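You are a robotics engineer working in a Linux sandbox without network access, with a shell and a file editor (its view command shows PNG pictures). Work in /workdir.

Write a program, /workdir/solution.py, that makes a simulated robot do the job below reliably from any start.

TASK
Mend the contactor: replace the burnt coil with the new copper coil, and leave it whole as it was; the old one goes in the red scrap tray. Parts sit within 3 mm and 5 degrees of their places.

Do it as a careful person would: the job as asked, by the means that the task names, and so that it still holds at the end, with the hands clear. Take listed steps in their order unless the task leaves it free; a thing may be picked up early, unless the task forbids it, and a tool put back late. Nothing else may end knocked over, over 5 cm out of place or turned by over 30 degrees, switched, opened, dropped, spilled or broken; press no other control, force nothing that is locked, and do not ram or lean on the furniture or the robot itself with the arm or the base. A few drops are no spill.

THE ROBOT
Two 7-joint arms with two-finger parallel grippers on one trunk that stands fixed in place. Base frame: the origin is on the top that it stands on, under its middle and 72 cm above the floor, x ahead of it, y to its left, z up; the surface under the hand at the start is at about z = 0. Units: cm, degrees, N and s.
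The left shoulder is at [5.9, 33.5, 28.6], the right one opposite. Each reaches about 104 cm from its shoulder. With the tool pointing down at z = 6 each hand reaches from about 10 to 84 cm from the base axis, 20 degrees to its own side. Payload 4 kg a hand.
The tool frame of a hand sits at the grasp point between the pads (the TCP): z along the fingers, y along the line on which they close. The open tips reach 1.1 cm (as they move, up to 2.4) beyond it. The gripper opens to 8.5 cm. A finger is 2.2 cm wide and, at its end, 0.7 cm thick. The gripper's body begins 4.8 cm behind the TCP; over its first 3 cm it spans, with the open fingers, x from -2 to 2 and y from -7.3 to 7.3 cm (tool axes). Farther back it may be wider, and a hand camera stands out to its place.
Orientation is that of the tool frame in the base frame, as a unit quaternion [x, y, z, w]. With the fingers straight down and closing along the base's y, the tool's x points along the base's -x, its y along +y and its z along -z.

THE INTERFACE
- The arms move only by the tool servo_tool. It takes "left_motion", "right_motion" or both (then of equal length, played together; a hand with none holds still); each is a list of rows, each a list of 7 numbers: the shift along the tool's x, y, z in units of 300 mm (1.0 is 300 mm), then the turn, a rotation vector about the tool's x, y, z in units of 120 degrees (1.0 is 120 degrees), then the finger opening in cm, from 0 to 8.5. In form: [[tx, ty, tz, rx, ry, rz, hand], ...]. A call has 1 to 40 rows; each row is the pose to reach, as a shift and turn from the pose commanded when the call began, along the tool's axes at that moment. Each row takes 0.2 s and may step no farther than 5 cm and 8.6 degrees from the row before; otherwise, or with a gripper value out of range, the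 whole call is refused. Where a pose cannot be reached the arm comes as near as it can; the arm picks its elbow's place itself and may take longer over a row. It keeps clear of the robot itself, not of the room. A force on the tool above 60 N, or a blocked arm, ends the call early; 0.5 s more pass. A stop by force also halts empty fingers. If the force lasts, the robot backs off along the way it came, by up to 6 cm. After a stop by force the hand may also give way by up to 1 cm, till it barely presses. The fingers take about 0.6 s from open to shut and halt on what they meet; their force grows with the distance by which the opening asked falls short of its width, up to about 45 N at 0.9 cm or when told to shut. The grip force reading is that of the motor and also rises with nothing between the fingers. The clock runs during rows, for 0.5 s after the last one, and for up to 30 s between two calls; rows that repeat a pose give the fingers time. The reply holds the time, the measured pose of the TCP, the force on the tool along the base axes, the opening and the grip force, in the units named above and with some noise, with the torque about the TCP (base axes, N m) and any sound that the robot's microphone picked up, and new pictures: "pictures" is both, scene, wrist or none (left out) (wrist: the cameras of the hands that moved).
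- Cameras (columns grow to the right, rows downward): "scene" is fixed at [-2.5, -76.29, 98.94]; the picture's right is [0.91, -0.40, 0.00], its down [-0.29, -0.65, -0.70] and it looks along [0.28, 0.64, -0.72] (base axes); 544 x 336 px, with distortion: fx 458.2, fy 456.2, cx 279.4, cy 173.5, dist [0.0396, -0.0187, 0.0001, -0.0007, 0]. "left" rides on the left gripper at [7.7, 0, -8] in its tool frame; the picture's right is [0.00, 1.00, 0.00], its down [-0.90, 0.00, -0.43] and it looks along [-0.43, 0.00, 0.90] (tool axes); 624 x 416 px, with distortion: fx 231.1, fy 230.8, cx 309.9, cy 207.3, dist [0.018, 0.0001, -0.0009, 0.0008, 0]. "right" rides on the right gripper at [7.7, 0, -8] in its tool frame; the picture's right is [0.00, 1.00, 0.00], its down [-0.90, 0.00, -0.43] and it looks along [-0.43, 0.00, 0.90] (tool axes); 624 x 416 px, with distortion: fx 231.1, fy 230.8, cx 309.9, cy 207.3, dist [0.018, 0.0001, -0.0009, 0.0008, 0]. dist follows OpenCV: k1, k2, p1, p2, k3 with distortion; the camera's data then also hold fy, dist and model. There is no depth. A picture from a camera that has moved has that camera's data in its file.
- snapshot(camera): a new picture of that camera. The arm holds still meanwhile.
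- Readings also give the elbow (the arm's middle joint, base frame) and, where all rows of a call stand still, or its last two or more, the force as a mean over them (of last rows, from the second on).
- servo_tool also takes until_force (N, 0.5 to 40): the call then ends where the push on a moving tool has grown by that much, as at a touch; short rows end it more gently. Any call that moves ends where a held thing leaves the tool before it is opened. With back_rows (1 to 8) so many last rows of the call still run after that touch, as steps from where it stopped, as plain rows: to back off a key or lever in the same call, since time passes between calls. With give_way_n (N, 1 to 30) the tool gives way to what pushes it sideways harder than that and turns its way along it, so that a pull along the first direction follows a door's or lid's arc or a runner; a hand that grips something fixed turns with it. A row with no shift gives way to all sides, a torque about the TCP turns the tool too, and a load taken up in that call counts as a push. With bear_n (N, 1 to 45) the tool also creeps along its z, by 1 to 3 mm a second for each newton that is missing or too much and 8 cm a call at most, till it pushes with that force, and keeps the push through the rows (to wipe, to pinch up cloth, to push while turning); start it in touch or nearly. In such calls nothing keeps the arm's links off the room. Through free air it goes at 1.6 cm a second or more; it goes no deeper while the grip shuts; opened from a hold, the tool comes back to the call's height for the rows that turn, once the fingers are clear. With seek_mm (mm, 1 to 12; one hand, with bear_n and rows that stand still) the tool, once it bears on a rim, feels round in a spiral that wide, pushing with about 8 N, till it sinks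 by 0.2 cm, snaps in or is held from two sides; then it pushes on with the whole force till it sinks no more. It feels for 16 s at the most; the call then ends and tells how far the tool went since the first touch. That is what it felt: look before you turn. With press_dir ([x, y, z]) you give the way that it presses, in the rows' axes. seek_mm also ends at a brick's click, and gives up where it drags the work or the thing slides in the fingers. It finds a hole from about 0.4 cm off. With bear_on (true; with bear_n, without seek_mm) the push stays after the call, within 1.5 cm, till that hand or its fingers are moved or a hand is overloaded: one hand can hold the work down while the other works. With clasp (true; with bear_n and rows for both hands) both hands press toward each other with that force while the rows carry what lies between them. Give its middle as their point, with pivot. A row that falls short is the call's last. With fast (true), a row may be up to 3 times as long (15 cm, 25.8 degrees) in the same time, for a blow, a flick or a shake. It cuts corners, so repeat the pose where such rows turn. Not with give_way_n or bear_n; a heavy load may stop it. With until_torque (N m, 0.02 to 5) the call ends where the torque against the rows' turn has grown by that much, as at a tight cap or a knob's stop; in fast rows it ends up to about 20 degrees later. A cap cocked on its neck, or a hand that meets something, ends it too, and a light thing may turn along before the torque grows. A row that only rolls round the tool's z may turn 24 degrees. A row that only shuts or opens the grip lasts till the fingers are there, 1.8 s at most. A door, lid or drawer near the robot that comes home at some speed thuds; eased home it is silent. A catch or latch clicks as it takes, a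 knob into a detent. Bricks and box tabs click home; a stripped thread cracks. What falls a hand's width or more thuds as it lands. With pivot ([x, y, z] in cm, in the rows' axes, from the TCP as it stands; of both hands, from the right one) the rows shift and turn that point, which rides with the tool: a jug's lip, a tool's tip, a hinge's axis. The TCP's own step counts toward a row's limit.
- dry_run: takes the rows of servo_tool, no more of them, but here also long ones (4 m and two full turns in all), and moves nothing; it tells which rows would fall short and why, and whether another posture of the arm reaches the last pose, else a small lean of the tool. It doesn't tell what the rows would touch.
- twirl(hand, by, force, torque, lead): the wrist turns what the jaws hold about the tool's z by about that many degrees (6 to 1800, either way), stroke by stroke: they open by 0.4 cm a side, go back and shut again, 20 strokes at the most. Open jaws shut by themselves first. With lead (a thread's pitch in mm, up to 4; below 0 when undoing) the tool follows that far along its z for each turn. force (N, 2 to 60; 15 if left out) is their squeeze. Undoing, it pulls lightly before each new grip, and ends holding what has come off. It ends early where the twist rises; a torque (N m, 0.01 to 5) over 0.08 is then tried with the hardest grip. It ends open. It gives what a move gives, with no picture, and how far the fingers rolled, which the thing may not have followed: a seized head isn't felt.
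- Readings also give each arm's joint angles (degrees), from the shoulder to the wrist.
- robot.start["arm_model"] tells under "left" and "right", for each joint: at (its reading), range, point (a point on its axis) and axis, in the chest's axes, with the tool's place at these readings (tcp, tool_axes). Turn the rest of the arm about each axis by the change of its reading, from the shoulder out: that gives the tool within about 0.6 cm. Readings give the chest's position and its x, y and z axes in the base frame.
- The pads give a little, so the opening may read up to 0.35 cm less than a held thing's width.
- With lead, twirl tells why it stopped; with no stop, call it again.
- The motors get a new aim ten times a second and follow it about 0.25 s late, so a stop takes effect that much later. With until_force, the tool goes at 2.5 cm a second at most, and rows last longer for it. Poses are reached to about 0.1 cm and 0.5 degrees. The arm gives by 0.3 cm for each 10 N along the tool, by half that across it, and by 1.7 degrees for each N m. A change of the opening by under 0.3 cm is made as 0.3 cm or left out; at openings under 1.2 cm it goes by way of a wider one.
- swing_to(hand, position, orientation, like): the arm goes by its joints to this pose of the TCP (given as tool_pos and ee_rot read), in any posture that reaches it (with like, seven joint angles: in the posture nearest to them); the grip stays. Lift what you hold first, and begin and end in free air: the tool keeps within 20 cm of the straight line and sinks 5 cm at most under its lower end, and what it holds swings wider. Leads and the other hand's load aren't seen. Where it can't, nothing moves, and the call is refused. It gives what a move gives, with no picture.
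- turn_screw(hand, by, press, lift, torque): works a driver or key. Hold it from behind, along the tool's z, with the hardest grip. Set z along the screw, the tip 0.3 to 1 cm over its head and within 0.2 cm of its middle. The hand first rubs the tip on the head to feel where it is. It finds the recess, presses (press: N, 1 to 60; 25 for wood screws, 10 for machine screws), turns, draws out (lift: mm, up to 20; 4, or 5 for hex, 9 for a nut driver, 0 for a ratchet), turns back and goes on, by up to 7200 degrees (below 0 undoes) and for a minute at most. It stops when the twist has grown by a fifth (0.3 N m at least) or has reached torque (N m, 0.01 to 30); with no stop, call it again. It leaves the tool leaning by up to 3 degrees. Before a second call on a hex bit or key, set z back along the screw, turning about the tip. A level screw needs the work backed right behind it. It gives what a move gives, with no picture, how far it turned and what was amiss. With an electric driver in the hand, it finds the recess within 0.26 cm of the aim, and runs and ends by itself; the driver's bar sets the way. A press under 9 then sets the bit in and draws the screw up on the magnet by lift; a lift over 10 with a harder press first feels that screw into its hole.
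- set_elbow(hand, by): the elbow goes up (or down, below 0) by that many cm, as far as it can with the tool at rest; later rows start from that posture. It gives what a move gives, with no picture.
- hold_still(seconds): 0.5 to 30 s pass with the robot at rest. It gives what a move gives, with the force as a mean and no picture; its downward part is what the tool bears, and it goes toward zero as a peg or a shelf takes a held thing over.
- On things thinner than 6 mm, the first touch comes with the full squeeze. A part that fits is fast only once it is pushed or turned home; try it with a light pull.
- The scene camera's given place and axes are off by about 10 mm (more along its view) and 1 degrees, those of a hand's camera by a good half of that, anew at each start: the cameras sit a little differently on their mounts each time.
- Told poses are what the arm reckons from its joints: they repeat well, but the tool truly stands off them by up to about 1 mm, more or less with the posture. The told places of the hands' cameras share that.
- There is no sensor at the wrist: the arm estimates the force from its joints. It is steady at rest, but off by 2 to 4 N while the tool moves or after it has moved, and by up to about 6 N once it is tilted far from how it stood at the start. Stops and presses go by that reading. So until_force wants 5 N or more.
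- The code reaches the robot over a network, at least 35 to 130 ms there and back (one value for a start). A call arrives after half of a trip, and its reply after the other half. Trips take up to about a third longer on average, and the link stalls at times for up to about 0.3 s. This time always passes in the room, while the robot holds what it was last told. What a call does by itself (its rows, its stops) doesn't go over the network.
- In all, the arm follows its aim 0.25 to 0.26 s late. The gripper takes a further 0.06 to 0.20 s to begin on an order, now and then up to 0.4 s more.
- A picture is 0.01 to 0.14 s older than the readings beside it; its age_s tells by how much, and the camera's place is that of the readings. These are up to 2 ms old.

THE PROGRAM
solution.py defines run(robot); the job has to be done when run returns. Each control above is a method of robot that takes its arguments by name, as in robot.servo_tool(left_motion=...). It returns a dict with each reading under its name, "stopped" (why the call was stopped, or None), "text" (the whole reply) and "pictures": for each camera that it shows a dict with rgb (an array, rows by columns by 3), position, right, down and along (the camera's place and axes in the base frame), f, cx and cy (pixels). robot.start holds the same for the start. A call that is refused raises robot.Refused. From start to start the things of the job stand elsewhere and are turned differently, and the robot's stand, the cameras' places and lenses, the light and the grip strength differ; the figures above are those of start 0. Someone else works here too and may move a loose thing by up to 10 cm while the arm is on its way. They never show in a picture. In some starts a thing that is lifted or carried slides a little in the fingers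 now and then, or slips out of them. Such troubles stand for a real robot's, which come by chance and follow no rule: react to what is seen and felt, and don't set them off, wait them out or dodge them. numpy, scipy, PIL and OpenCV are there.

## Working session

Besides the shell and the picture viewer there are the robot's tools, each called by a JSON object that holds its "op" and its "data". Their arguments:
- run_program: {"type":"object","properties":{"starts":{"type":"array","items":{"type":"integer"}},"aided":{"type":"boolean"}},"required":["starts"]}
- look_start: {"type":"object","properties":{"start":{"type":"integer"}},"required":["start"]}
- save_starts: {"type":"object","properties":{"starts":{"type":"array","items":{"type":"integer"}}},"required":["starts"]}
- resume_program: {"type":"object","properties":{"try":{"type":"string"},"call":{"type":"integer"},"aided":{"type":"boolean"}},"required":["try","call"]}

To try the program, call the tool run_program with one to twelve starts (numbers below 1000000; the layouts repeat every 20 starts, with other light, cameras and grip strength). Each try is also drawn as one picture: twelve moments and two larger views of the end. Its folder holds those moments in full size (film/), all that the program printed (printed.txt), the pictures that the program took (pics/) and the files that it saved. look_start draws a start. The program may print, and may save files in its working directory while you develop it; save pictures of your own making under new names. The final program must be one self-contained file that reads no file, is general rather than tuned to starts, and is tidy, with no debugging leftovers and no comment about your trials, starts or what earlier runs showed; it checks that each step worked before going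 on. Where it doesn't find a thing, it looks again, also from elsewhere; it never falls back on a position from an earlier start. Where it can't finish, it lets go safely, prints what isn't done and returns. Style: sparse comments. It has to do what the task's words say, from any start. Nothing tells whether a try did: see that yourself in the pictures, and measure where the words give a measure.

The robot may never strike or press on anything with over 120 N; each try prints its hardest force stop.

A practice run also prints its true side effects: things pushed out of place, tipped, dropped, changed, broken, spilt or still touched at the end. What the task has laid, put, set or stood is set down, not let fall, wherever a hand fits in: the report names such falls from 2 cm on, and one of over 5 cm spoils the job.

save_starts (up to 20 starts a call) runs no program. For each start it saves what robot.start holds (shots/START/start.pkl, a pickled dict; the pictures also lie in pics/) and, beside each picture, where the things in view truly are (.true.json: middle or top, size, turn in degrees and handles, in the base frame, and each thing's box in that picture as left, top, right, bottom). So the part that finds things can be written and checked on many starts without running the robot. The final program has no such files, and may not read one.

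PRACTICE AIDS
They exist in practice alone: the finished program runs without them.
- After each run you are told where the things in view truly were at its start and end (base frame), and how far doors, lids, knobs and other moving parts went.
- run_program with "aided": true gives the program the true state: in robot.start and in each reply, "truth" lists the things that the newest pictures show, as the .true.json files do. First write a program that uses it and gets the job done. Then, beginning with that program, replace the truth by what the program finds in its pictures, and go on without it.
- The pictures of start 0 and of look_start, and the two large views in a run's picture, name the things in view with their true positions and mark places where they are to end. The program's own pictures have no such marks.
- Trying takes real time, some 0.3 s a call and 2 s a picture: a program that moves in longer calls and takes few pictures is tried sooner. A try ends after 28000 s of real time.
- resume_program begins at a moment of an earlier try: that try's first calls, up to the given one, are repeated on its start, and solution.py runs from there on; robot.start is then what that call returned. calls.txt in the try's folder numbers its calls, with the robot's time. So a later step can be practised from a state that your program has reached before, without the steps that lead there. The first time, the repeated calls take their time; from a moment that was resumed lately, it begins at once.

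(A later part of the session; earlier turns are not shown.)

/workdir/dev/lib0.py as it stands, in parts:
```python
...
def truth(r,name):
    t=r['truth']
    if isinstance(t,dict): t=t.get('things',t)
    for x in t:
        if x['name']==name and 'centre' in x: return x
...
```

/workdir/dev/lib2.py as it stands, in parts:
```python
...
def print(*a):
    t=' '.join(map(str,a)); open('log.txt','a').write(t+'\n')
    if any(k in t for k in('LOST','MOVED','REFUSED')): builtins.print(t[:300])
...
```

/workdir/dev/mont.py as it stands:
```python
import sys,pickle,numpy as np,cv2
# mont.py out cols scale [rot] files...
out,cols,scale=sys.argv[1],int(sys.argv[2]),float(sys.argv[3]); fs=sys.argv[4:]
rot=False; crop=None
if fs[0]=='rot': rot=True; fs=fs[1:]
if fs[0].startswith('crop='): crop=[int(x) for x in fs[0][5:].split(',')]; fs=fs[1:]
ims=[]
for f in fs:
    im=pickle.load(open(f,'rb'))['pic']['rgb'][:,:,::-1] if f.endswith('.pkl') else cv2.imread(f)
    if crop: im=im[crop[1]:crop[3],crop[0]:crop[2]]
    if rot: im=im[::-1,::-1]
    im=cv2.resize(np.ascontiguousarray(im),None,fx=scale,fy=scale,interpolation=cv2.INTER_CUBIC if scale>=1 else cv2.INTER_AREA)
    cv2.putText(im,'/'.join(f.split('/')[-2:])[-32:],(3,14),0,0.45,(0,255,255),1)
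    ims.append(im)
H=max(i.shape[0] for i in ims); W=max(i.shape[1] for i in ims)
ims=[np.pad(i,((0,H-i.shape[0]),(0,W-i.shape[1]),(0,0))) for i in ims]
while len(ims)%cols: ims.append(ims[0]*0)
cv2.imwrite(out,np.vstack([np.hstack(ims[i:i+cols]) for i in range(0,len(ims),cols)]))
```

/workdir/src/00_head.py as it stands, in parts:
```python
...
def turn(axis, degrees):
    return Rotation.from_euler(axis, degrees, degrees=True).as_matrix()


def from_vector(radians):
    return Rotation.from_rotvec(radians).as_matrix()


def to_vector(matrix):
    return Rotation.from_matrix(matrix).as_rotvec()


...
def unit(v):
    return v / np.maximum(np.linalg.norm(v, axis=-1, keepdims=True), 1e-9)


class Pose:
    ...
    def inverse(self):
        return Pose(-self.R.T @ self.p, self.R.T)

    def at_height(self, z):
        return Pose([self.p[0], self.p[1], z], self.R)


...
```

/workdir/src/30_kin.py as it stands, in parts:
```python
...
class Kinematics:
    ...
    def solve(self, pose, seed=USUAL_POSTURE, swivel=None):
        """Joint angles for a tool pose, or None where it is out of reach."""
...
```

```bash
cd /workdir && ls runs/00[3-6]_start0/*.pkl | tr '\n' ' '; python dev/mont.py v/a.png 3 2.2 crop=192,90,432,300 runs/005_start0/e[1-4].pkl runs/004_start0/o[13].pkl
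```

```text
runs/003_start0/c_top.pkl runs/003_start0/c_top2.pkl runs/003_start0/c_top3.pkl runs/003_start0/h_left.pkl runs/003_start0/h_near.pkl runs/003_start0/h_top.pkl runs/003_start0/h_top2.pkl runs/003_start0/leaf-1.pkl runs/003_start0/leaf-13.pkl runs/003_start0/leaf12.pkl runs/004_start0/grip.pkl runs/004_start0/lifted.pkl runs/004_start0/o1.pkl runs/004_start0/o2.pkl runs/004_start0/o3.pkl runs/004_start0/o4.pkl runs/004_start0/o5.pkl runs/004_start0/pulled.pkl runs/005_start0/b_above.pkl runs/005_start0/b_grip.pkl runs/005_start0/b_parked.pkl runs/005_start0/b_parked2.pkl runs/005_start0/b_pre.pkl runs/005_start0/b_tray.pkl runs/005_start0/b_up.pkl runs/005_start0/e1.pkl runs/005_start0/e2.pkl runs/005_start0/e3.pkl runs/005_start0/e4.pkl runs/005_start0/n_above.pkl runs/005_start0/n_above2.pkl runs/005_start0/n_grip.pkl runs/005_start0/n_in.pkl runs/005_start0/n_pre.pkl runs/005_start0/s_grip.pkl runs/005_start0/s_low.pkl runs/005_start0/s_parked.pkl runs/005_start0/s_parked2.pkl runs/005_start0/s_pre.pkl runs/005_start0/s_up.pkl runs/006_start0/h_above.pkl runs/006_start0/h_above2.pkl runs/006_start0/h_done.pkl runs/006_start0/h_in.pkl runs/006_start0/n_done.pkl runs/006_start0/s_above.pkl runs/006_start0/s_done.pkl runs/006_start0/s_in.pkl 
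```

View /workdir/v/a.png

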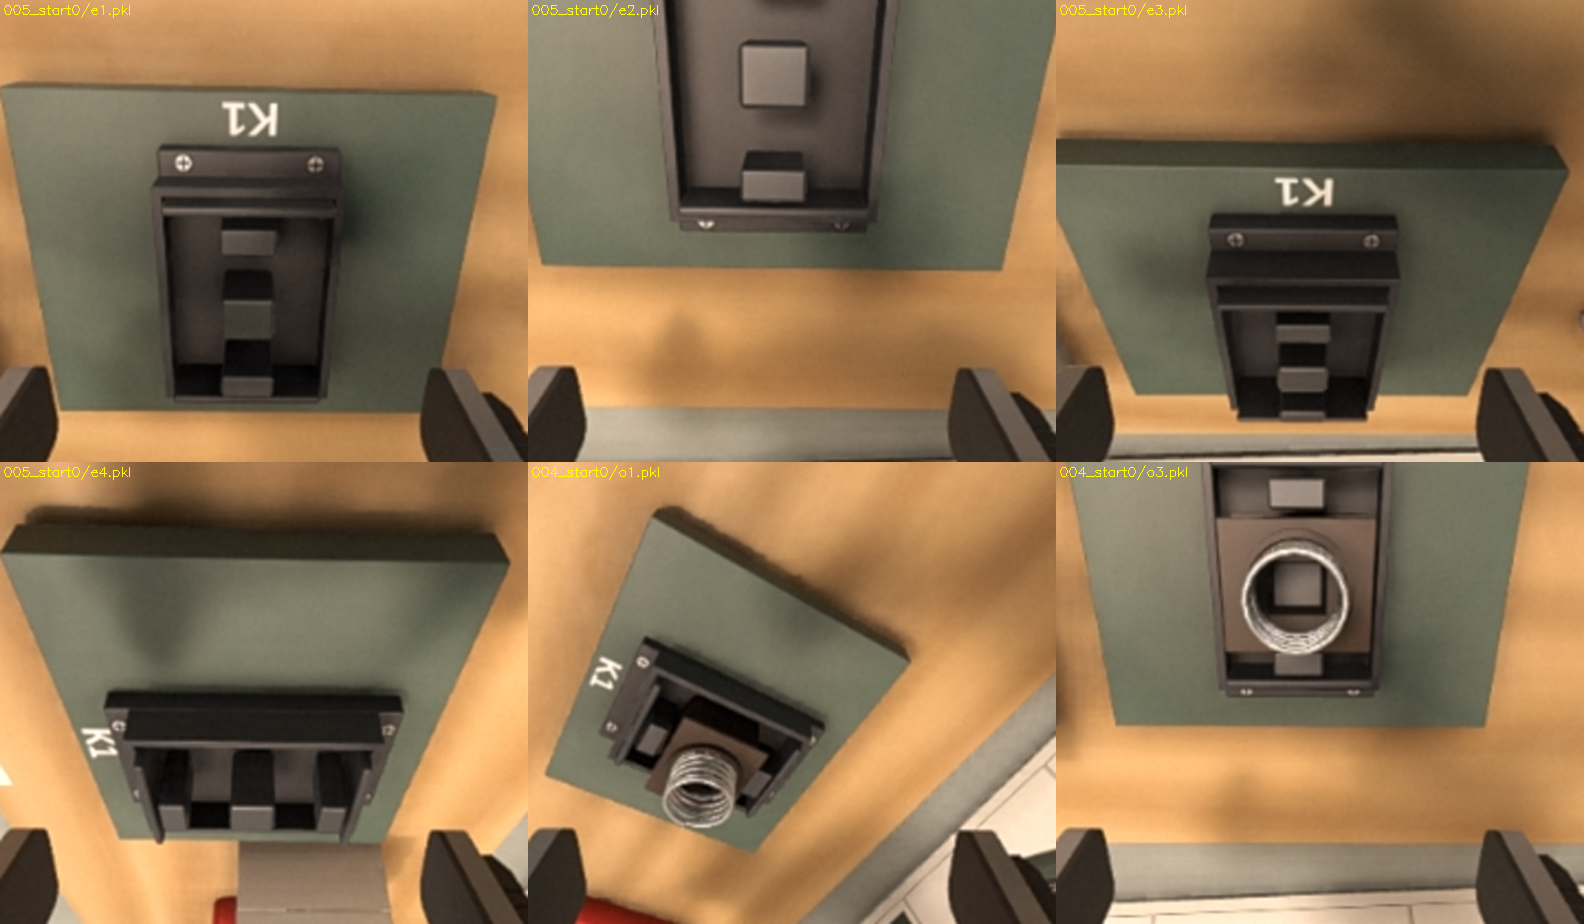

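```bash
cd /workdir && python dev/mont.py v/a.png 4 3 crop=247,190,377,320 runs/009_start{9,3,11,12}/*spring2_pre.pkl runs/009_start{9,3}/*spring2_there.pkl runs/009_start{11,12}/*spring2_low.pkl runs/009_start{9,3}/*new_pre.pkl runs/009_start{11,12}/*_burnt_there.pkl
```

```text
(no output)
```

View /workdir/v/a.png

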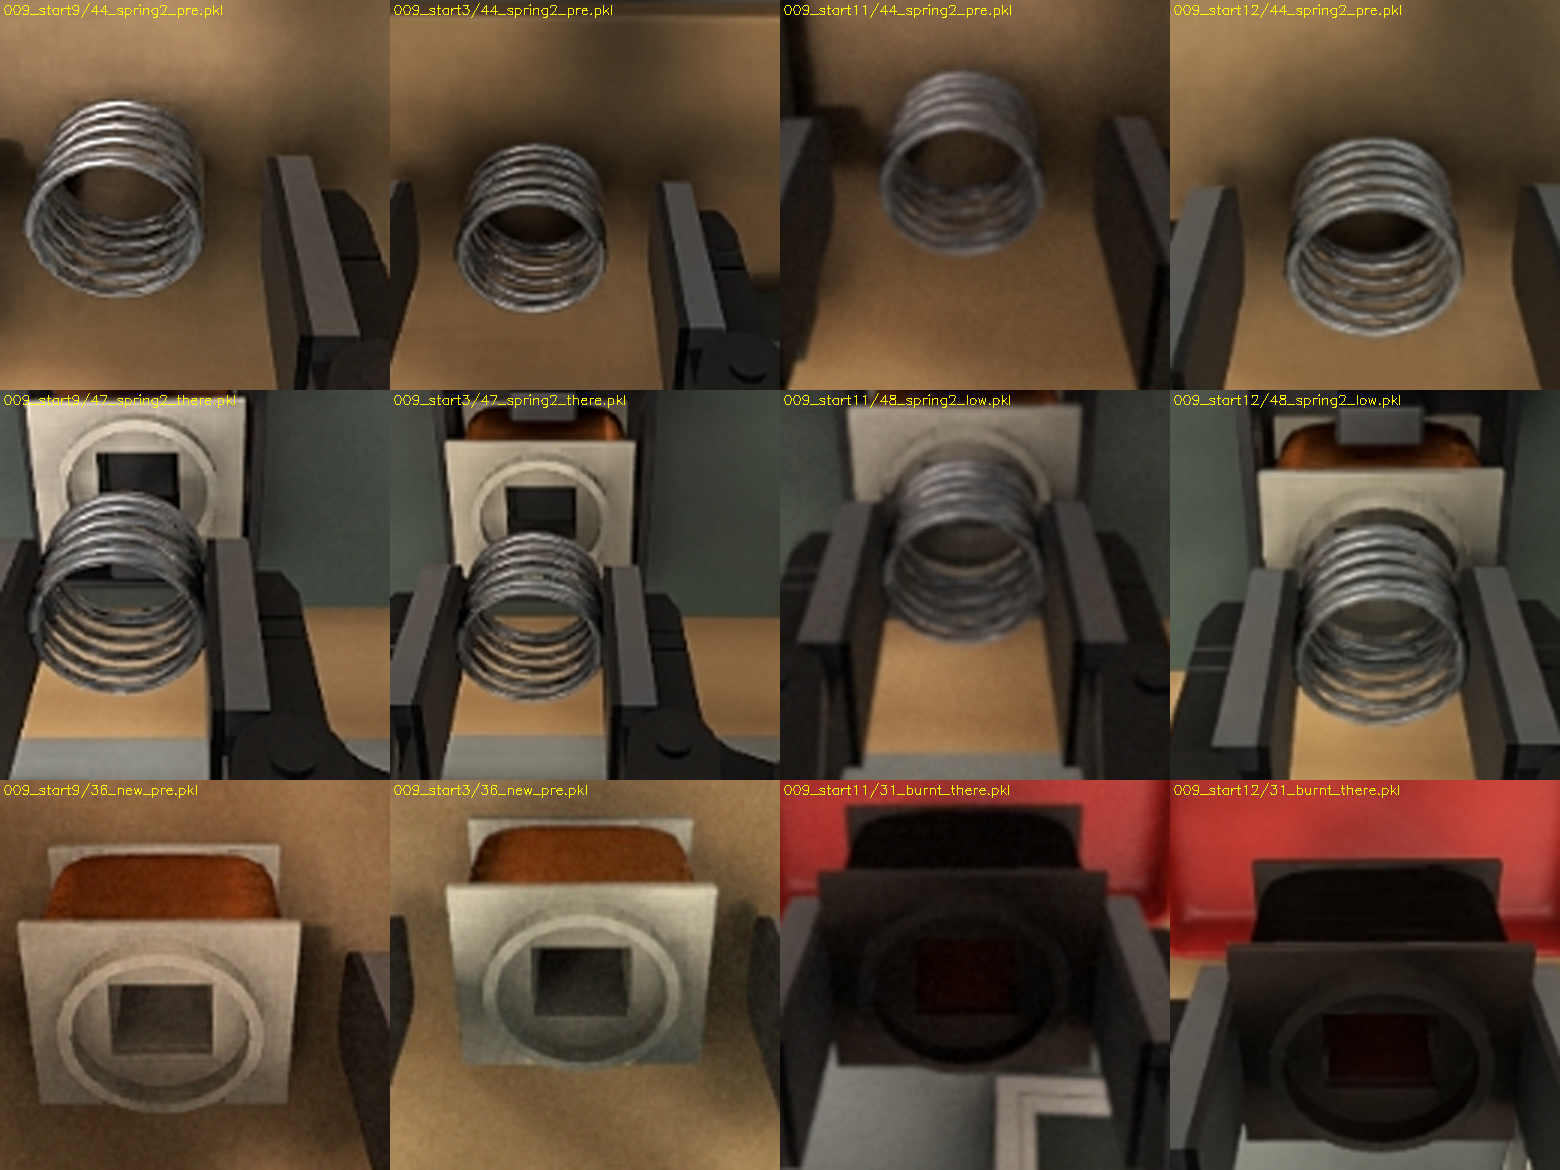

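```bash
cd /workdir && cat > src/10_shapes.py <<'E'


# ---------------------------------------------------------------- shapes of the things

def rectangle(x, y):
    return np.array([[x, y], [-x, y], [-x, -y], [x, -y]]) / 2


def circle(diameter, corners=24):
    angles = np.arange(corners) * 2 * np.pi / corners
    return diameter / 2 * np.column_stack([np.cos(angles), np.sin(angles)])


def rounded(x, y, radius):
    arc = radius * np.array([[1, 0], [0.87, 0.5], [0.5, 0.87], [0, 1]])
    return np.vstack([corner + arc @ turn('z', 90 * k)[:2, :2].T
                      for k, corner in enumerate(rectangle(x - 2 * radius, y - 2 * radius))])


class Shape:
    """Boxes that block sight and fingers, and edge samples to fit to pictures."""

    def __init__(self, spacing=0.3):
        self.spacing = spacing
        self.boxes = np.zeros((0, 2, 3))
        self.edges = np.zeros((0, 4, 3))
        self.creases = np.zeros(0, bool)

    def box(self, x, y, low, high, at=(0, 0)):
        corners = np.array([[-x / 2, -y / 2, low], [x / 2, y / 2, high]]) + [*at, 0]
        self.boxes = np.concatenate([self.boxes, [corners]])
        return self

    def edge(self, a, b, face, other, crease):
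        count = max(1, round(np.linalg.norm(b - a) / self.spacing))
        rows = [[a + (b - a) * (k + 0.5) / count, unit(b - a), face, other] for k in range(count)]
        self.edges = np.concatenate([self.edges, rows])
        self.creases = np.r_[self.creases, [crease] * count]

    def prism(self, outline, low, high, parts='low high sides', crease=True, axes=np.eye(3)):
        """Edges of an outline swept along z; without crease they count only on the silhouette."""
        points = np.column_stack([outline, np.zeros(len(outline))]) @ axes.T
        up = axes[:, 2]
        faces = unit(np.cross(np.roll(points, -1, axis=0) - points, up))
        for k, (a, b) in enumerate(zip(points, np.roll(points, -1, axis=0))):
            if 'low' in parts:
                self.edge(a + low * up, b + low * up, faces[k], -up, crease)
            if 'high' in parts:
                self.edge(a + high * up, b + high * up, faces[k], up, crease)
            if 'sides' in parts:
                self.edge(a + low * up, a + high * up, faces[k], faces[k - 1],
                          crease and faces[k] @ faces[k - 1] < 0.5)
        return self
E
cat > src/20_view.py <<'E'


# ---------------------------------------------------------------- pictures and fitting

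def blocked(points, eye, pose, boxes):
    """Which of the points are hidden from the eye by the boxes of a thing at that pose."""
    back = pose.inverse()
    start = back(points)[:, None]
    ray = back(eye) - start
    ray[np.abs(ray) < 1e-9] = 1e-9
    a, b = (boxes[:, 0] + 0.02 - start) / ray, (boxes[:, 1] - 0.02 - start) / ray
    enter, leave = np.minimum(a, b).max(axis=2), np.maximum(a, b).min(axis=2)
    return ((enter < leave) & (leave > 0) & (enter < 1)).any(axis=1)


def sample(image, pixels):
    grid = pixels.astype(np.float32).reshape(len(pixels), -1, 2)
    return cv2.remap(image, grid, None, cv2.INTER_LINEAR, borderMode=cv2.BORDER_REPLICATE)


class Mount:
    """How a camera truly sits, relative to its told place."""

    def __init__(self):
        self.error = np.zeros(6)

    @property
    def pose(self):
        return Pose(self.error[:3], from_vector(self.error[3:]))


class View:
    def __init__(self, picture, mount, tool, gap):
        self.mount, self.tool, self.gap = mount, tool, gap
        axes = np.column_stack([picture[name] for name in ('right', 'down', 'along')])
        self.told = Pose(picture['position'], Rotation.from_matrix(axes).as_matrix())
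        self.focal = np.array([picture['f'], picture.get('fy', picture['f'])])
        self.centre = np.array([picture['cx'], picture['cy']])
        self.dist = picture.get('dist', [0] * 5)
        self.rgb = cv2.GaussianBlur(picture['rgb'].astype(np.float32), (0, 0), 0.6)
        self.size = np.array(self.rgb.shape[1::-1])
        red, green, blue = np.moveaxis(np.sqrt(self.rgb + 4), 2, 0)
        self.tones = np.dstack([(red + green + blue) / 3, 1.5 * (red - green), 1.2 * (green - blue)])
        self.update()

    def update(self):
        self.camera = self.told @ self.mount.pose

    def project(self, points):
        local = (points - self.camera.p) @ self.camera.R
        flat = np.clip(local[..., :2] / np.maximum(local[..., 2:], 0.1), -2, 2)
        x, y = flat[..., 0], flat[..., 1]
        k1, k2, p1, p2, k3 = self.dist
        r2 = x * x + y * y
        radial = 1 + r2 * (k1 + r2 * (k2 + r2 * k3))
        bent = np.stack([x * radial + 2 * p1 * x * y + p2 * (r2 + 2 * x * x),
                         y * radial + 2 * p2 * x * y + p1 * (r2 + 2 * y * y)], axis=-1)
        return bent * self.focal + self.centre

    def shows(self, points, things):
        pixels = self.project(points)
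        seen = ((pixels > 4) & (pixels < self.size - 5)).all(axis=-1)
        for shape, pose in [*things, (gripper(self.gap), self.tool)]:
            seen[seen] = ~blocked(points[seen], self.camera.p, pose, shape.boxes)
        return seen

    def match(self, shape, pose, others, reach):
        """Visible edge samples, their normals in the picture, and the nearest strong edges."""
        points = pose(shape.edges[:, 0])
        facing = (np.einsum('nfk,nk->nf', shape.edges[:, 2:] @ pose.R.T, self.camera.p - points) > 0).sum(axis=1)
        index = np.flatnonzero((facing == 1) | ((facing == 2) & shape.creases))
        index = index[self.shows(points[index], [(shape, pose), *others])]
        pixels = self.project(points[index])
        along = self.project(points[index] + 0.01 * shape.edges[index, 1] @ pose.R.T) - pixels
        normals = unit(along)[:, ::-1] * [1, -1]
        if not len(index):
            return index, normals, pixels, np.zeros(0)
        steps = np.arange(-reach - 1, reach + 1.01, 0.5)
        lines = pixels[:, None] + steps[:, None] * normals[:, None]
        profile = sum(sample(self.tones, lines + side * unit(along)[:, None]) for side in (-1, 0, 1)) / 3
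        slope = np.linalg.norm(profile[:, 2:] - profile[:, :-2], axis=2)
        left, middle, right = slope[:, :-2], slope[:, 1:-1], slope[:, 2:]
        merit = np.sqrt(middle) * ((middle >= left) & (middle > right)) / (1 + (steps[2:-2] / reach) ** 2 * 2)
        best = np.arange(len(index)), merit.argmax(axis=1)
        bend = np.minimum(left[best] + right[best] - 2 * middle[best], -1e-6)
        offset = steps[2:-2][best[1]] + np.clip(0.25 * (left[best] - right[best]) / bend, -0.25, 0.25)
        weight = np.clip((middle[best] - 0.08) / 0.35, 0, 1) * (merit[best] > 0)
        return index, normals, pixels + offset[:, None] * normals, weight

    def misses(self, points, normals, targets):
        """Distances of the points from their edges in pixels, and their slopes by a shift."""
        local = (points - self.camera.p) @ self.camera.R
        scaled = normals * self.focal / local[:, 2:]
        slopes = np.column_stack([scaled, -(scaled * local[:, :2]).sum(axis=1) / local[:, 2]])
        return ((self.project(points) - targets) * normals).sum(axis=1), slopes @ self.camera.R.T


def gripper(gap):
    tip = np.sqrt(5.715 ** 2 - (gap / 2 - 0.49) ** 2) - 3.2
    shape = Shape()
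    for side in (-1, 1):
        shape.box(2.2, 0.7, tip - 3.8, tip, at=(0, side * (gap / 2 + 0.35)))
        shape.box(2.0, 1.0, tip - 5.5, tip - 2.6, at=(0, side * (gap / 2 + 1.1)))
        shape.box(3.9, 3.4, tip - 7.5, tip - 4.0, at=(0, side * (gap / 2 + 1.6)))
    return shape.box(4.0, 13.0, -10.0, -5.5)


RESTING = np.array([10, 10, 0.003, 1e-4, 1e-4, 1])
FREE = np.array([10, 10, 10, 1, 1, 1])
MOUNT_SPREAD = np.array([0.6, 0.6, 0.6, 0.012, 0.012, 0.012])


def fit(shape, pose, views, others=(), spread=RESTING, reaches=(8, 5, 3, 2, 1.5), mount=None, axes=np.eye(3)):
    """Moves a shape, and if given the cameras' mount, till its edges lie on those in the pictures."""
    moved = np.zeros(6)
    for reach in reaches:
        matches = [view.match(shape, pose, others, reach) for view in views]
        for _ in range(3):
            rows, misses, weights = [], [], []
            for view, (index, normals, targets, weight) in zip(views, matches):
                points = pose(shape.edges[index, 0])
                miss, slope = view.misses(points, normals, targets)
                camera = view.camera
                rows.append(np.hstack([slope @ axes, np.cross(points - pose.p, slope) @ axes,
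                                       -slope @ camera.R, -np.cross(points - camera.p, slope) @ camera.R]))
                misses.append(miss)
                weights.append(weight / (1 + (miss / (0.3 * reach)) ** 2))
            count = 12 if mount else 6
            rows, misses, weights = np.vstack(rows)[:, :count], np.concatenate(misses), np.concatenate(weights)
            stiffness = np.r_[spread, MOUNT_SPREAD][:count] ** -2.0
            state = np.r_[moved, mount.error if mount else []]
            damping = np.tile([1, 1, 1, 4, 4, 4], 2)[:count] * (0.5 if mount else 10)
            step = -np.linalg.solve((rows.T * weights) @ rows + np.diag(stiffness + damping),
                                    rows.T @ (weights * misses) + stiffness * state)
            moved += step[:6]
            pose = Pose(pose.p + axes @ step[:3], from_vector(axes @ step[3:6]) @ pose.R)
            if mount:
                mount.error += step[6:]
                for view in views:
                    view.update()
    return pose


def support(shape, pose, views, others=()):
    """The share of a shape's visible edges that the pictures bear out, and their number."""
    hits = []
    for view in views:
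        index, normals, targets, weight = view.match(shape, pose, others, 3)
        miss = view.misses(pose(shape.edges[index, 0]), normals, targets)[0]
        hits += list(weight * np.exp(-(miss / 1.0) ** 2))
    return np.sum(hits) / (len(hits) + 10), len(hits)
E
cat > dev/vis.py <<'E'
import sys,pickle,glob,os,time
exec(''.join(open('/workdir/src/'+f).read() for f in sorted(os.listdir('/workdir/src')) if f<'30'))
np.set_printoptions(suppress=True,precision=3,linewidth=200)
def load(f,mounts):
    d=pickle.load(open(f,'rb')); v=View(d['pic'],mounts[d['side']],Pose(*d['tcp']),d['gap']); v.side=d['side']; v.name=f
    v.truth={t['name']:t for t in d['truth'] or [] if 'centre' in t}; v.raw=d['pic']['rgb']; return v
def draw(v,items,scale=4,size=110,others=(),gain=1,grip=False,at=None):
    c=v.project(items[0][1].p if at is None else at).round().astype(int); x0,y0=c-size//2
    M=np.array([[scale,0,-x0*scale],[0,scale,-y0*scale]],float)
    im=cv2.warpAffine(np.ascontiguousarray(v.raw[:,:,::-1]),M,(size*scale,size*scale),flags=cv2.INTER_CUBIC)
    if gain!=1: im=(255*(im/255.)**(1/gain)).astype(np.uint8)
    for sh,P in items:
        idx,n,t,w=v.match(sh,P,[*others,*[i for i in items if i[0] is not sh]],3)
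        px=v.project(P(sh.edges[idx,0]))
        for p,q,ww in zip(px,t,w):
            a=((p-[x0,y0])*scale).round().astype(int); ok=np.linalg.norm(p-q)<0.8 and ww>0.3
            cv2.circle(im,tuple(map(int,a)),1,(0,255,0) if ok else (0,0,255),-1)
    if grip:
        for lo,hi in gripper(v.gap).boxes:
            cs=np.array(list(itertools.product(*zip(lo,hi)))); px=(v.project(v.tool(cs))-[x0,y0])*scale
            for i,j in itertools.combinations(range(8),2):
                if bin(i^j).count('1')==1: cv2.line(im,tuple(map(int,px[i])),tuple(map(int,px[j])),(255,255,0),1)
    cv2.putText(im,v.name[-28:-4],(3,14),0,0.45,(0,255,255),1)
    return im
def sheet(ims,cols,out='v/a.png'):
    while len(ims)%cols: ims.append(ims[0]*0)
    cv2.imwrite(out,np.vstack([np.hstack(ims[i:i+cols]) for i in range(0,len(ims),cols)]))
E
cat > dev/g1.py <<'E'
exec(open('dev/vis.py').read())
ALONG_Y=np.array([[1,0,0],[0,0,-1],[0,1,0.]])
def whole(d):
    s=Shape(0.4); s.prism(rectangle(12.4,15),0,d['plate'],'high'); s.box(12.4,15,0,d['plate']); s.box(7.6,5.6,0,3.7+d['sh']); s.box(d['top'],5.6,0,10.5)
    t=d['top']/2; z=3.7+d['sh']
    s.prism(np.array([[3.8,3.7],[3.8,z],[t,z],[t,10.5],[-t,10.5],[-t,z],[-3.8,z],[-3.8,3.7]]),-2.8,2.8,axes=ALONG_Y)
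    s.prism(rectangle(1.2,1.8),0,10.5,'high')
    return s
S=whole(dict(plate=1.2,sh=5.2,top=4.4))
ims=[]
for run in ['009_start9','009_start11']:
    M=dict(left=Mount(),right=Mount())
    vs=[load(f,M) for f in sorted(glob.glob(f'runs/{run}/*_cal*.pkl'))]
    for side in ['right']:
        V=[v for v in vs if v.side==side]
        P=Pose(V[0].truth['contactor base']['centre']).at_height(0.9)
        t=time.time(); Q=fit(S,P,V,reaches=(16,14,12,10,8,6,5,4,3,2,2,1.5),mount=M[side])
        print(run,side,Q.p-P.p,np.degrees(to_vector(Q.R)),M[side].error,support(S,Q,V),time.time()-t)
        ims+=[draw(v,[(S,Q)],2,260,at=Q.p+[0,0,4]) for v in V[1:]]
sheet(ims,3)
E
python dev/g1.py
```

```text
009_start9 right [-0.04  -0.029 -0.   ] [-0.     0.     0.878] [ 0.972  0.037  0.886 -0.014  0.006 -0.009] (np.float64(0.512397132379811), 1135) 0.13623046875
009_start11 right [ 0.027 -0.067 -0.   ] [-0.     0.001 -0.18 ] [0.018 0.825 0.709 0.01  0.005 0.003] (np.float64(0.5736593505963042), 1142) 0.2822074890136719
```

View /workdir/v/a.png

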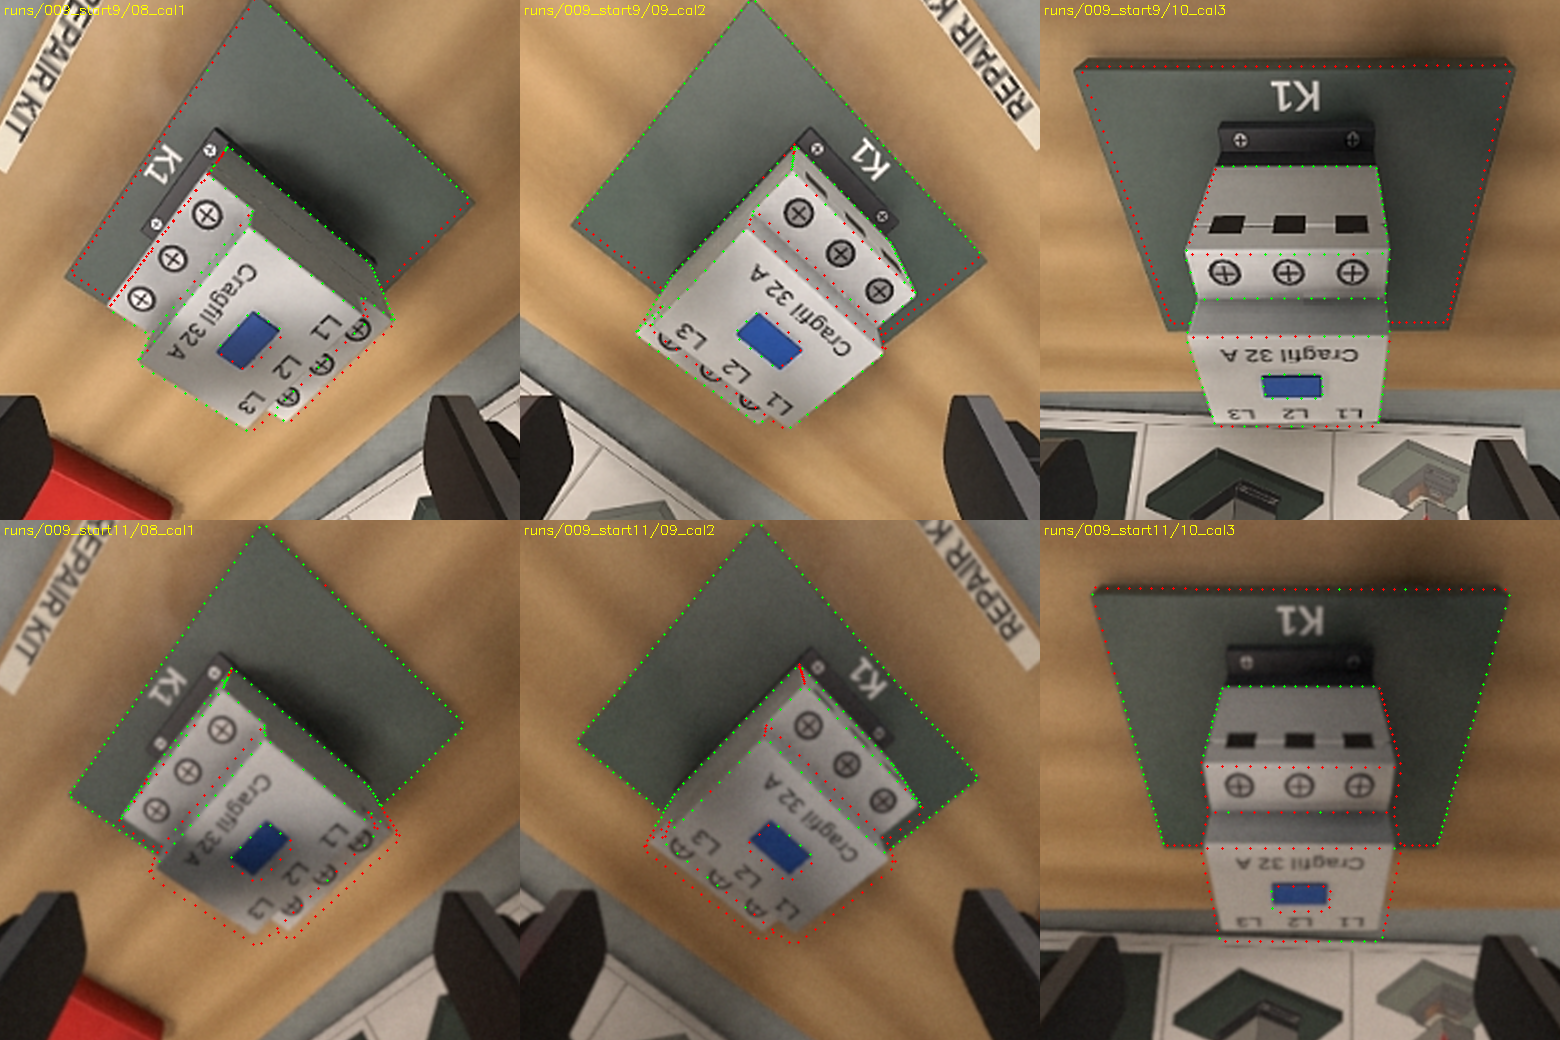

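```bash
cd /workdir && cat >> dev/vis.py <<'E'
def adjust(build,d,free,groups,reaches,mounts_free=True):
    """groups: dicts with pose, views, spread, others"""
    for reach in reaches:
        S=build(d); D=[(build({**d,k:d[k]+1e-5}).edges[:,0]-S.edges[:,0])/1e-5 for k in free]
        ms=[]
        for g in groups:
            for v in g['views']:
                if not any(v.mount is m for m in ms): ms.append(v.mount)
        n=len(free)+6*len(groups)+6*len(ms); H=np.zeros((n,n)); b=np.zeros(n); tot=[]
        for gi,g in enumerate(groups):
            P=g['pose']; a=len(free)+6*gi; A=g.get('axes',np.eye(3))
            for v in g['views']:
                idx,nr,t,w=v.match(S,P,g.get('others',()),reach)
                if not len(idx): continue
                X=P(S.edges[idx,0]); m,s=v.misses(X,nr,t); C=v.camera
                w=w/(1+(m/(0.3*reach))**2); tot+=list(m[w>0.3])
                J=np.hstack([np.array([(s*(Dk[idx]@P.R.T)).sum(1) for Dk in D]).T.reshape(len(idx),-1),s@A,np.cross(X-P.p,s)@A,-s@C.R,-np.cross(X-C.p,s)@C.R])
                c=len(free)+6*len(groups)+6*[m_ is v.mount for m_ in ms].index(True)
                ii=np.r_[np.arange(len(free)),a+np.arange(6),c+np.arange(6)].astype(int)
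                H[np.ix_(ii,ii)]+=(J.T*w)@J; b[ii]+=J.T@(w*m)
            H[a+np.arange(6),a+np.arange(6)]+=g['spread']**-2.+1
        for k,m in enumerate(ms):
            c=len(free)+6*len(groups)+6*k+np.arange(6)
            if mounts_free: H[c,c]+=MOUNT_SPREAD**-2.; b[c]+=m.error*MOUNT_SPREAD**-2.
            else: H[c,c]+=1e14
        H[np.arange(len(free)),np.arange(len(free))]+=10
        st=-np.linalg.solve(H,b)
        d={**d,**{k:d[k]+st[i] for i,k in enumerate(free)}}
        for gi,g in enumerate(groups):
            s=st[len(free)+6*gi:][:6]; A=g.get('axes',np.eye(3)); g['pose']=Pose(g['pose'].p+A@s[:3],from_vector(A@s[3:])@g['pose'].R)
        for k,m in enumerate(ms): m.error+=st[len(free)+6*len(groups)+6*k:][:6]
        for g in groups:
            for v in g['views']: v.update()
    print({k:round(float(x),3) for k,x in d.items()},'rms',np.std(tot),len(tot))
    return d
RUNS=sorted(glob.glob('runs/008_start*')+glob.glob('runs/009_start*'))
ALONG_Y=np.array([[1,0,0],[0,0,-1],[0,1,0.]])
E
cat > dev/g1.py <<'E'
exec(open('dev/vis.py').read())
def whole(d):
    s=Shape(0.41); s.prism(rectangle(d['px'],d['py']),0,d['plate'],crease=False); s.box(d['px'],d['py'],0,d['plate']); s.box(d['hx'],d['hy'],0,d['sh']); s.box(d['top'],d['hy'],0,d['h'])
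    t=d['top']/2; z=d['sh']; w=d['hx']/2
    s.prism(np.array([[w,d['foot']],[w,z],[t,z],[t,d['h']],[-t,d['h']],[-t,z],[-w,z],[-w,d['foot']]]),-d['hy']/2,d['hy']/2,axes=ALONG_Y)
    s.prism(rectangle(d['tx'],d['ty'])+[d['t0'],0],d['h'],d['th'],'low high',crease=False)
    return s
d=dict(px=12.4,py=15,plate=1.7,sh=8.7,top=4.4,hx=7.6,hy=5.6,h=10.2,foot=3.7,tx=1.0,ty=1.8,t0=0.1,th=10.5)
G=[];S=whole(d); MM={}
for run in RUNS:
    M=dict(left=Mount(),right=Mount()); MM[run]=M
    vs=[load(f,M) for f in sorted(glob.glob(f'{run}/*_cal*.pkl'))]
    for side in M:
        V=[v for v in vs if v.side==side]
        P=Pose(V[0].truth['contactor base']['centre']).at_height(0.9)
        Q=fit(S,P,V,reaches=(16,14,12,10,8,6,5,4),mount=M[side])
        G.append(dict(pose=Q,views=V,spread=RESTING,true=P))
d=adjust(whole,d,[k for k in d if k not in('px','py')],G,(5,4,4,3,3,3,2,2,2,2,2))
d=adjust(whole,d,[k for k in d],G,(2,2,2,1.5,1.5))
S=whole(d)
for g in G: print(g['views'][0].name[5:17],(g['pose'].p-g['true'].p)[:2],np.degrees(to_vector(g['pose'].R))[2].round(2),g['views'][0].mount.error,'%.2f'%support(S,g['pose'],g['views'])[0])
pickle.dump({r:{s:m.error for s,m in M.items()} for r,M in MM.items()},open('dev/mounts.pkl','wb'))
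sheet([draw(v,[(S,g['pose'])],2,260,at=g['pose'].p+[0,0,4]) for g in (G[-1],G[12]) for v in g['views'][1:]],3)
E
time python dev/g1.py
```

```text
{'px': 12.4, 'py': 15.0, 'plate': 1.644, 'sh': 8.641, 'top': 4.199, 'hx': 7.648, 'hy': 5.615, 'h': 10.242, 'foot': 3.617, 'tx': 0.913, 'ty': 1.748, 't0': 0.022, 'th': 10.416} rms 0.28319001362891644 31057
{'px': 12.404, 'py': 15.011, 'plate': 1.632, 'sh': 8.641, 'top': 4.199, 'hx': 7.647, 'hy': 5.616, 'h': 10.242, 'foot': 3.611, 'tx': 0.913, 'ty': 1.749, 't0': 0.023, 'th': 10.414} rms 0.2517883072375179 30103
008_start13/ [ 0.048 -0.031] -0.06 [-0.048  0.636  0.663  0.005  0.004  0.001] 0.87
008_start13/ [-0.059  0.067] 0.6 [ 0.556 -0.376 -1.138  0.005  0.002 -0.005] 0.87
008_start2/0 [-0.058  0.149] 0.12 [-0.161 -0.158 -0.459 -0.    -0.007  0.003] 0.87
008_start2/0 [-0.075 -0.111] 0.06 [ 0.482  0.224  0.141 -0.007  0.009 -0.002] 0.86
008_start6/0 [ 0.067 -0.076] 0.12 [-0.484 -0.386  0.053 -0.006 -0.001 -0.006] 0.83
008_start6/0 [-0.131 -0.006] 0.22 [ 0.29  -0.305 -0.095 -0.001 -0.001  0.   ] 0.82
009_start0/0 [-0.089 -0.034] 0.46 [ 0.302 -0.17  -0.48  -0.003  0.013 -0.013] 0.87
009_start0/0 [-0.014  0.1  ] 0.19 [ 0.465  0.505 -1.159  0.008  0.001 -0.007] 0.87
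009_start1/0 [-0.092  0.02 ] 0.12 [ 0.003  0.437 -1.433 -0.008  0.015 -0.006] 0.85
009_start1/0 [0.055 0.048] -0.37 [-0.213  0.129 -0.945 -0.005  0.008 -0.003] 0.86
009_start10/ [-0.048 -0.1  ] 0.38 [-0.173  0.158 -1.83  -0.006 -0.002 -0.003] 0.87
009_start10/ [-0.132  0.057] 0.19 [ 0.129 -0.125 -1.572 -0.006  0.005  0.009] 0.85
009_start11/ [0.05  0.137] 0.11 [ 0.477  0.039 -0.209 -0.006 -0.006 -0.004] 0.88
009_start11/ [ 0.001 -0.073] -0.31 [ 0.112  0.731  0.25  -0.     0.001  0.004] 0.83
009_start12/ [ 0.096 -0.011] -0.19 [-0.046 -0.147 -0.049 -0.002 -0.002 -0.001] 0.86
009_start12/ [-0.103 -0.014] 0.35 [-0.353 -0.458  0.795 -0.004  0.004  0.002] 0.86
009_start14/ [-0.046  0.012] 0.1 [ 0.606 -0.089  0.1    0.001 -0.005  0.004] 0.86
009_start14/ [ 0.021 -0.021] -0.37 [-0.467  0.079 -1.04  -0.008 -0.001  0.002] 0.83
009_start3/0 [-0.102 -0.076] 0.11 [-0.027  0.263 -0.706 -0.018  0.004 -0.002] 0.85
009_start3/0 [-0.013  0.042] 0.14 [ 0.834 -0.765 -1.196 -0.003  0.005 -0.007] 0.86
009_start4/0 [-0.012 -0.034] 0.28 [ 0.162 -0.439 -1.75  -0.003 -0.007 -0.01 ] 0.86
009_start4/0 [-0.044  0.073] 0.13 [ 0.202  0.689 -0.052 -0.004 -0.006 -0.002] 0.86
009_start5/0 [-0.008 -0.079] 0.31 [ 0.512  0.011 -1.131 -0.004 -0.004 -0.014] 0.86
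009_start5/0 [-0.082  0.052] 0.03 [-0.765 -0.217 -0.284  0.001 -0.01   0.002] 0.84
009_start7/0 [-0.057  0.115] -0.13 [-0.957 -0.204 -0.723 -0.002  0.003 -0.001] 0.88
009_start7/0 [ 0.029 -0.063] -0.12 [-0.377 -0.16   0.326 -0.01   0.006 -0.01 ] 0.87
009_start8/0 [0.034 0.086] -0.12 [ 0.213 -0.463 -0.406 -0.01   0.001  0.003] 0.85
009_start8/0 [-0.012  0.009] -0.06 [-0.434  0.028  0.532  0.003 -0.008 -0.003] 0.88
009_start9/0 [ 0.071 -0.058] 0.24 [ 0.411 -0.27  -0.208 -0.015  0.004 -0.001] 0.88
009_start9/0 [-0.099  0.019] 0.41 [ 1.123  0.02   1.048 -0.008  0.001 -0.004] 0.88
real	0m9.580s
user	0m8.308s
sys	0m0.750s
```

View /workdir/v/a.png

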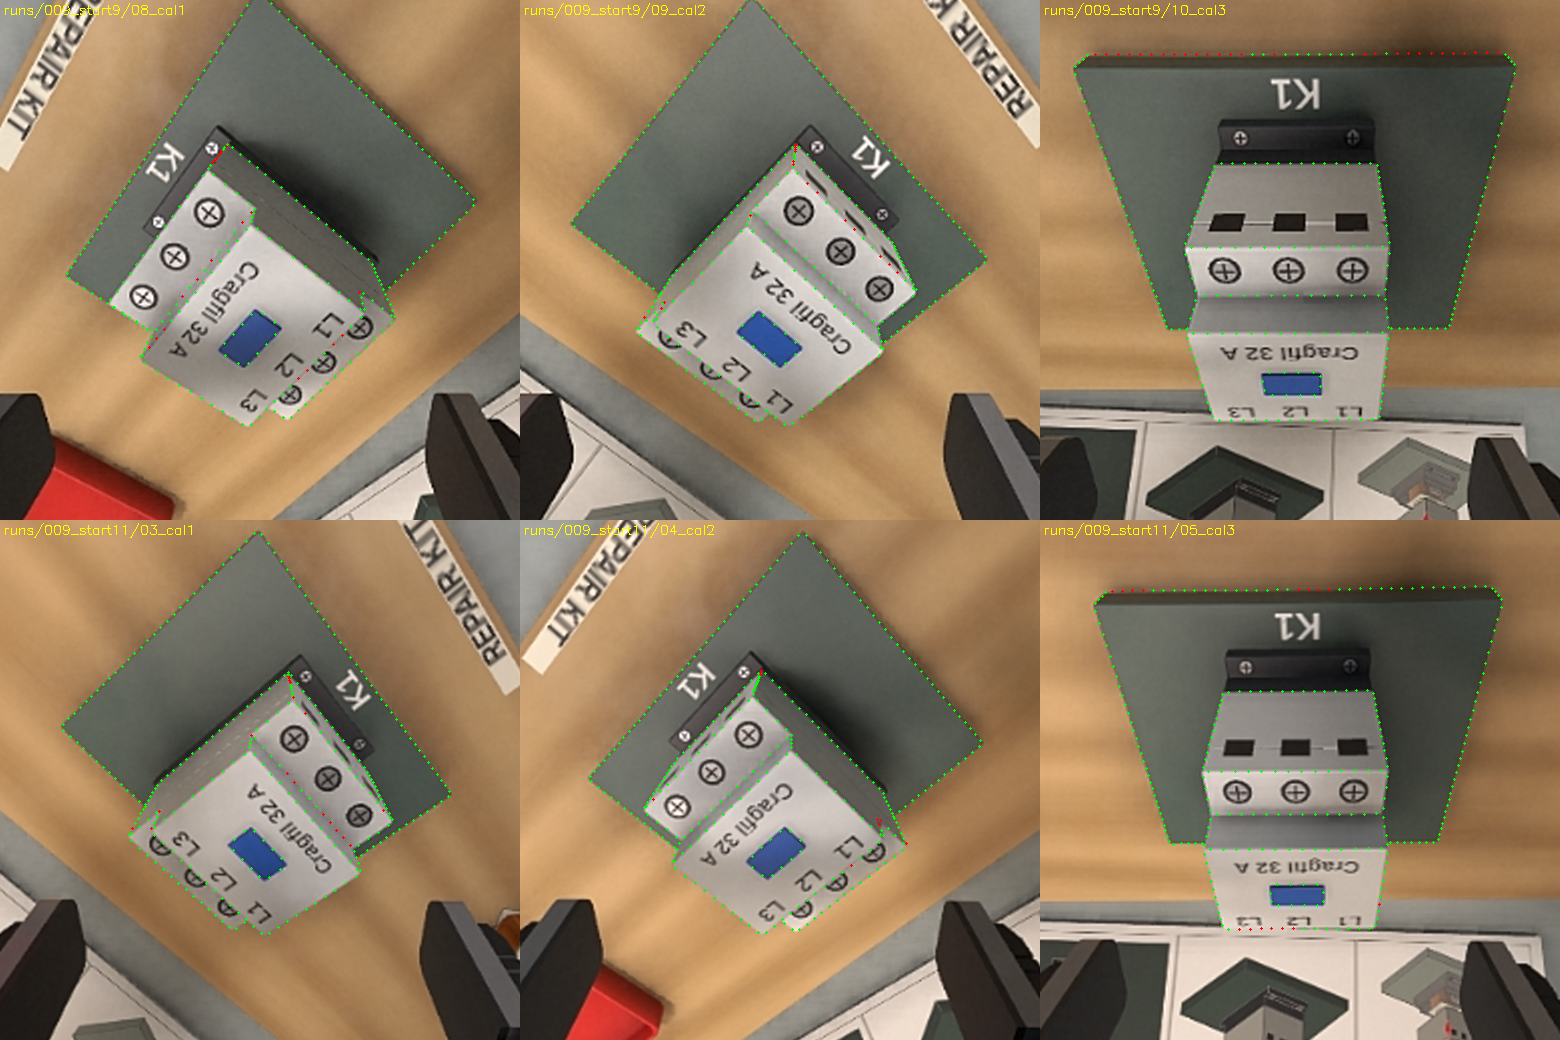

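```bash
cd /workdir && python - <<'E'
s=open('src/20_view.py').read()
s=s.replace("""        red, green, blue = np.moveaxis(np.sqrt(self.rgb + 4), 2, 0)
        self.tones = np.dstack([(red + green + blue) / 3, 1.5 * (red - green), 1.2 * (green - blue)])
""","""        self.tones = self.rgb @ np.array([[1 / 3, 1.5, 0], [1 / 3, -1.5, 1.2], [1 / 3, 0, -1.2]], np.float32)
""")
s=s.replace("""        weight = np.clip((middle[best] - 0.08) / 0.35, 0, 1) * (merit[best] > 0)""","""        contrast = middle[best] / np.sqrt(profile[:, 2:-2, 0][best] + 4)
        weight = np.clip((contrast - 0.16) / 0.7, 0, 1) * (merit[best] > 0)""")
s=s.replace("[0.6, 0.6, 0.6, 0.012","[0.5, 0.5, 0.9, 0.012")
open('src/20_view.py','w').write(s)
E
python dev/g1.py | head -4
cat >> dev/vis.py <<'E'
def mounts(run):
    E=pickle.load(open('dev/mounts.pkl','rb'))[run]; M={}
    for s in E: M[s]=Mount(); M[s].error=E[s].copy()
    return M
def truepose(v,name,dyaw=0):
    t=v.truth[name]; return Pose(t['centre'],turn('z',t['yaw']+dyaw))
def pics(run,*pats): return [f for p in pats for f in sorted(glob.glob(f'{run}/[0-9][0-9]_{p}.pkl'))]
E
cat > dev/g2.py <<'E'
exec(open('dev/vis.py').read())
def coil(d):
    s=Shape(0.23); R=rectangle(d['x'],d['y'])
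    s.prism(R,-1.6,-1.6+d['t'],'low high',crease=False).prism(R,d['top']-d['t'],d['top'],'low high',crease=False)
    s.box(d['x'],d['y'],-1.6,-1.6+d['t']).box(d['x'],d['y'],d['top']-d['t'],d['top']).box(d['wx'],d['wy']-1,-1.6,d['top']).box(d['wx']-1,d['wy'],-1.6,d['top'])
    s.prism(rounded(d['wx'],d['wy'],d['r']),-1.6+d['t'],d['top']-d['t'],'low sides')
    s.prism(rectangle(d['hx'],d['hy'])[::-1],0,d['top'],'high')
    s.prism(circle(d['ro']),0,d['rt'],'high').prism(circle(d['ri'])[::-1],0,d['rt'],'high')
    return s
d=dict(x=3.8,y=4.4,t=0.2,top=1.2,wx=3.6,wy=4.2,r=0.8,hx=1.6,hy=1.6,ro=3.4,ri=3.0,rt=1.6)
G=[];S=coil(d)
for run in RUNS:
    M=mounts(run)
    for f in pics(run,'new_over','new_pre')+pics(run,'cal[012]')[:3]:
        v=load(f,M)
        if 'new copper coil' not in v.truth: continue
        P=truepose(v,'new copper coil',90); Q=fit(S,P,[v],reaches=(4,3,2))
        s,n=support(S,Q,[v])
        if n>80 and s>0.4: G.append(dict(pose=Q,views=[v],spread=RESTING,true=P))
print(len(G))
d=adjust(coil,d,[k for k in d],G,(3,3,3,2,2,2,1.5,1.5,1.5,1.5),False)
S=coil(d)
e=np.array([g['pose'].p-g['true'].p for g in G]); print(e.mean(0),e.std(0),np.mean([support(S,g['pose'],g['views'])[0] for g in G]))
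sheet([draw(g['views'][0],[(S,g['pose'])],4,96) for g in G[::4][:12]],4)
E
python dev/g2.py
```

```text
{'px': 12.4, 'py': 15.0, 'plate': 1.66, 'sh': 8.645, 'top': 4.18, 'hx': 7.619, 'hy': 5.588, 'h': 10.246, 'foot': 3.66, 'tx': 0.938, 'ty': 1.769, 't0': 0.023, 'th': 10.423} rms 0.27750694183663954 31001
{'px': 12.426, 'py': 15.031, 'plate': 1.637, 'sh': 8.644, 'top': 4.188, 'hx': 7.63, 'hy': 5.597, 'h': 10.247, 'foot': 3.649, 'tx': 0.939, 'ty': 1.772, 't0': 0.023, 'th': 10.424} rms 0.24631967790978293 30030
008_start13/ [ 0.05 -0.03] -0.09 [-0.043  0.649  0.679  0.005  0.004  0.002] 0.88
008_start13/ [-0.058  0.066] 0.62 [ 0.552 -0.364 -1.124  0.005  0.002 -0.005] 0.88
64
{'x': 3.807, 'y': 4.418, 't': 0.168, 'top': 1.165, 'wx': 3.552, 'wy': 4.212, 'r': 0.779, 'hx': 1.498, 'hy': 1.704, 'ro': 3.365, 'ri': 2.923, 'rt': 1.587} rms 0.2514558152120269 13337
[-0.014  0.057  0.001] [0.102 0.112 0.003] 0.7869403405003683
```

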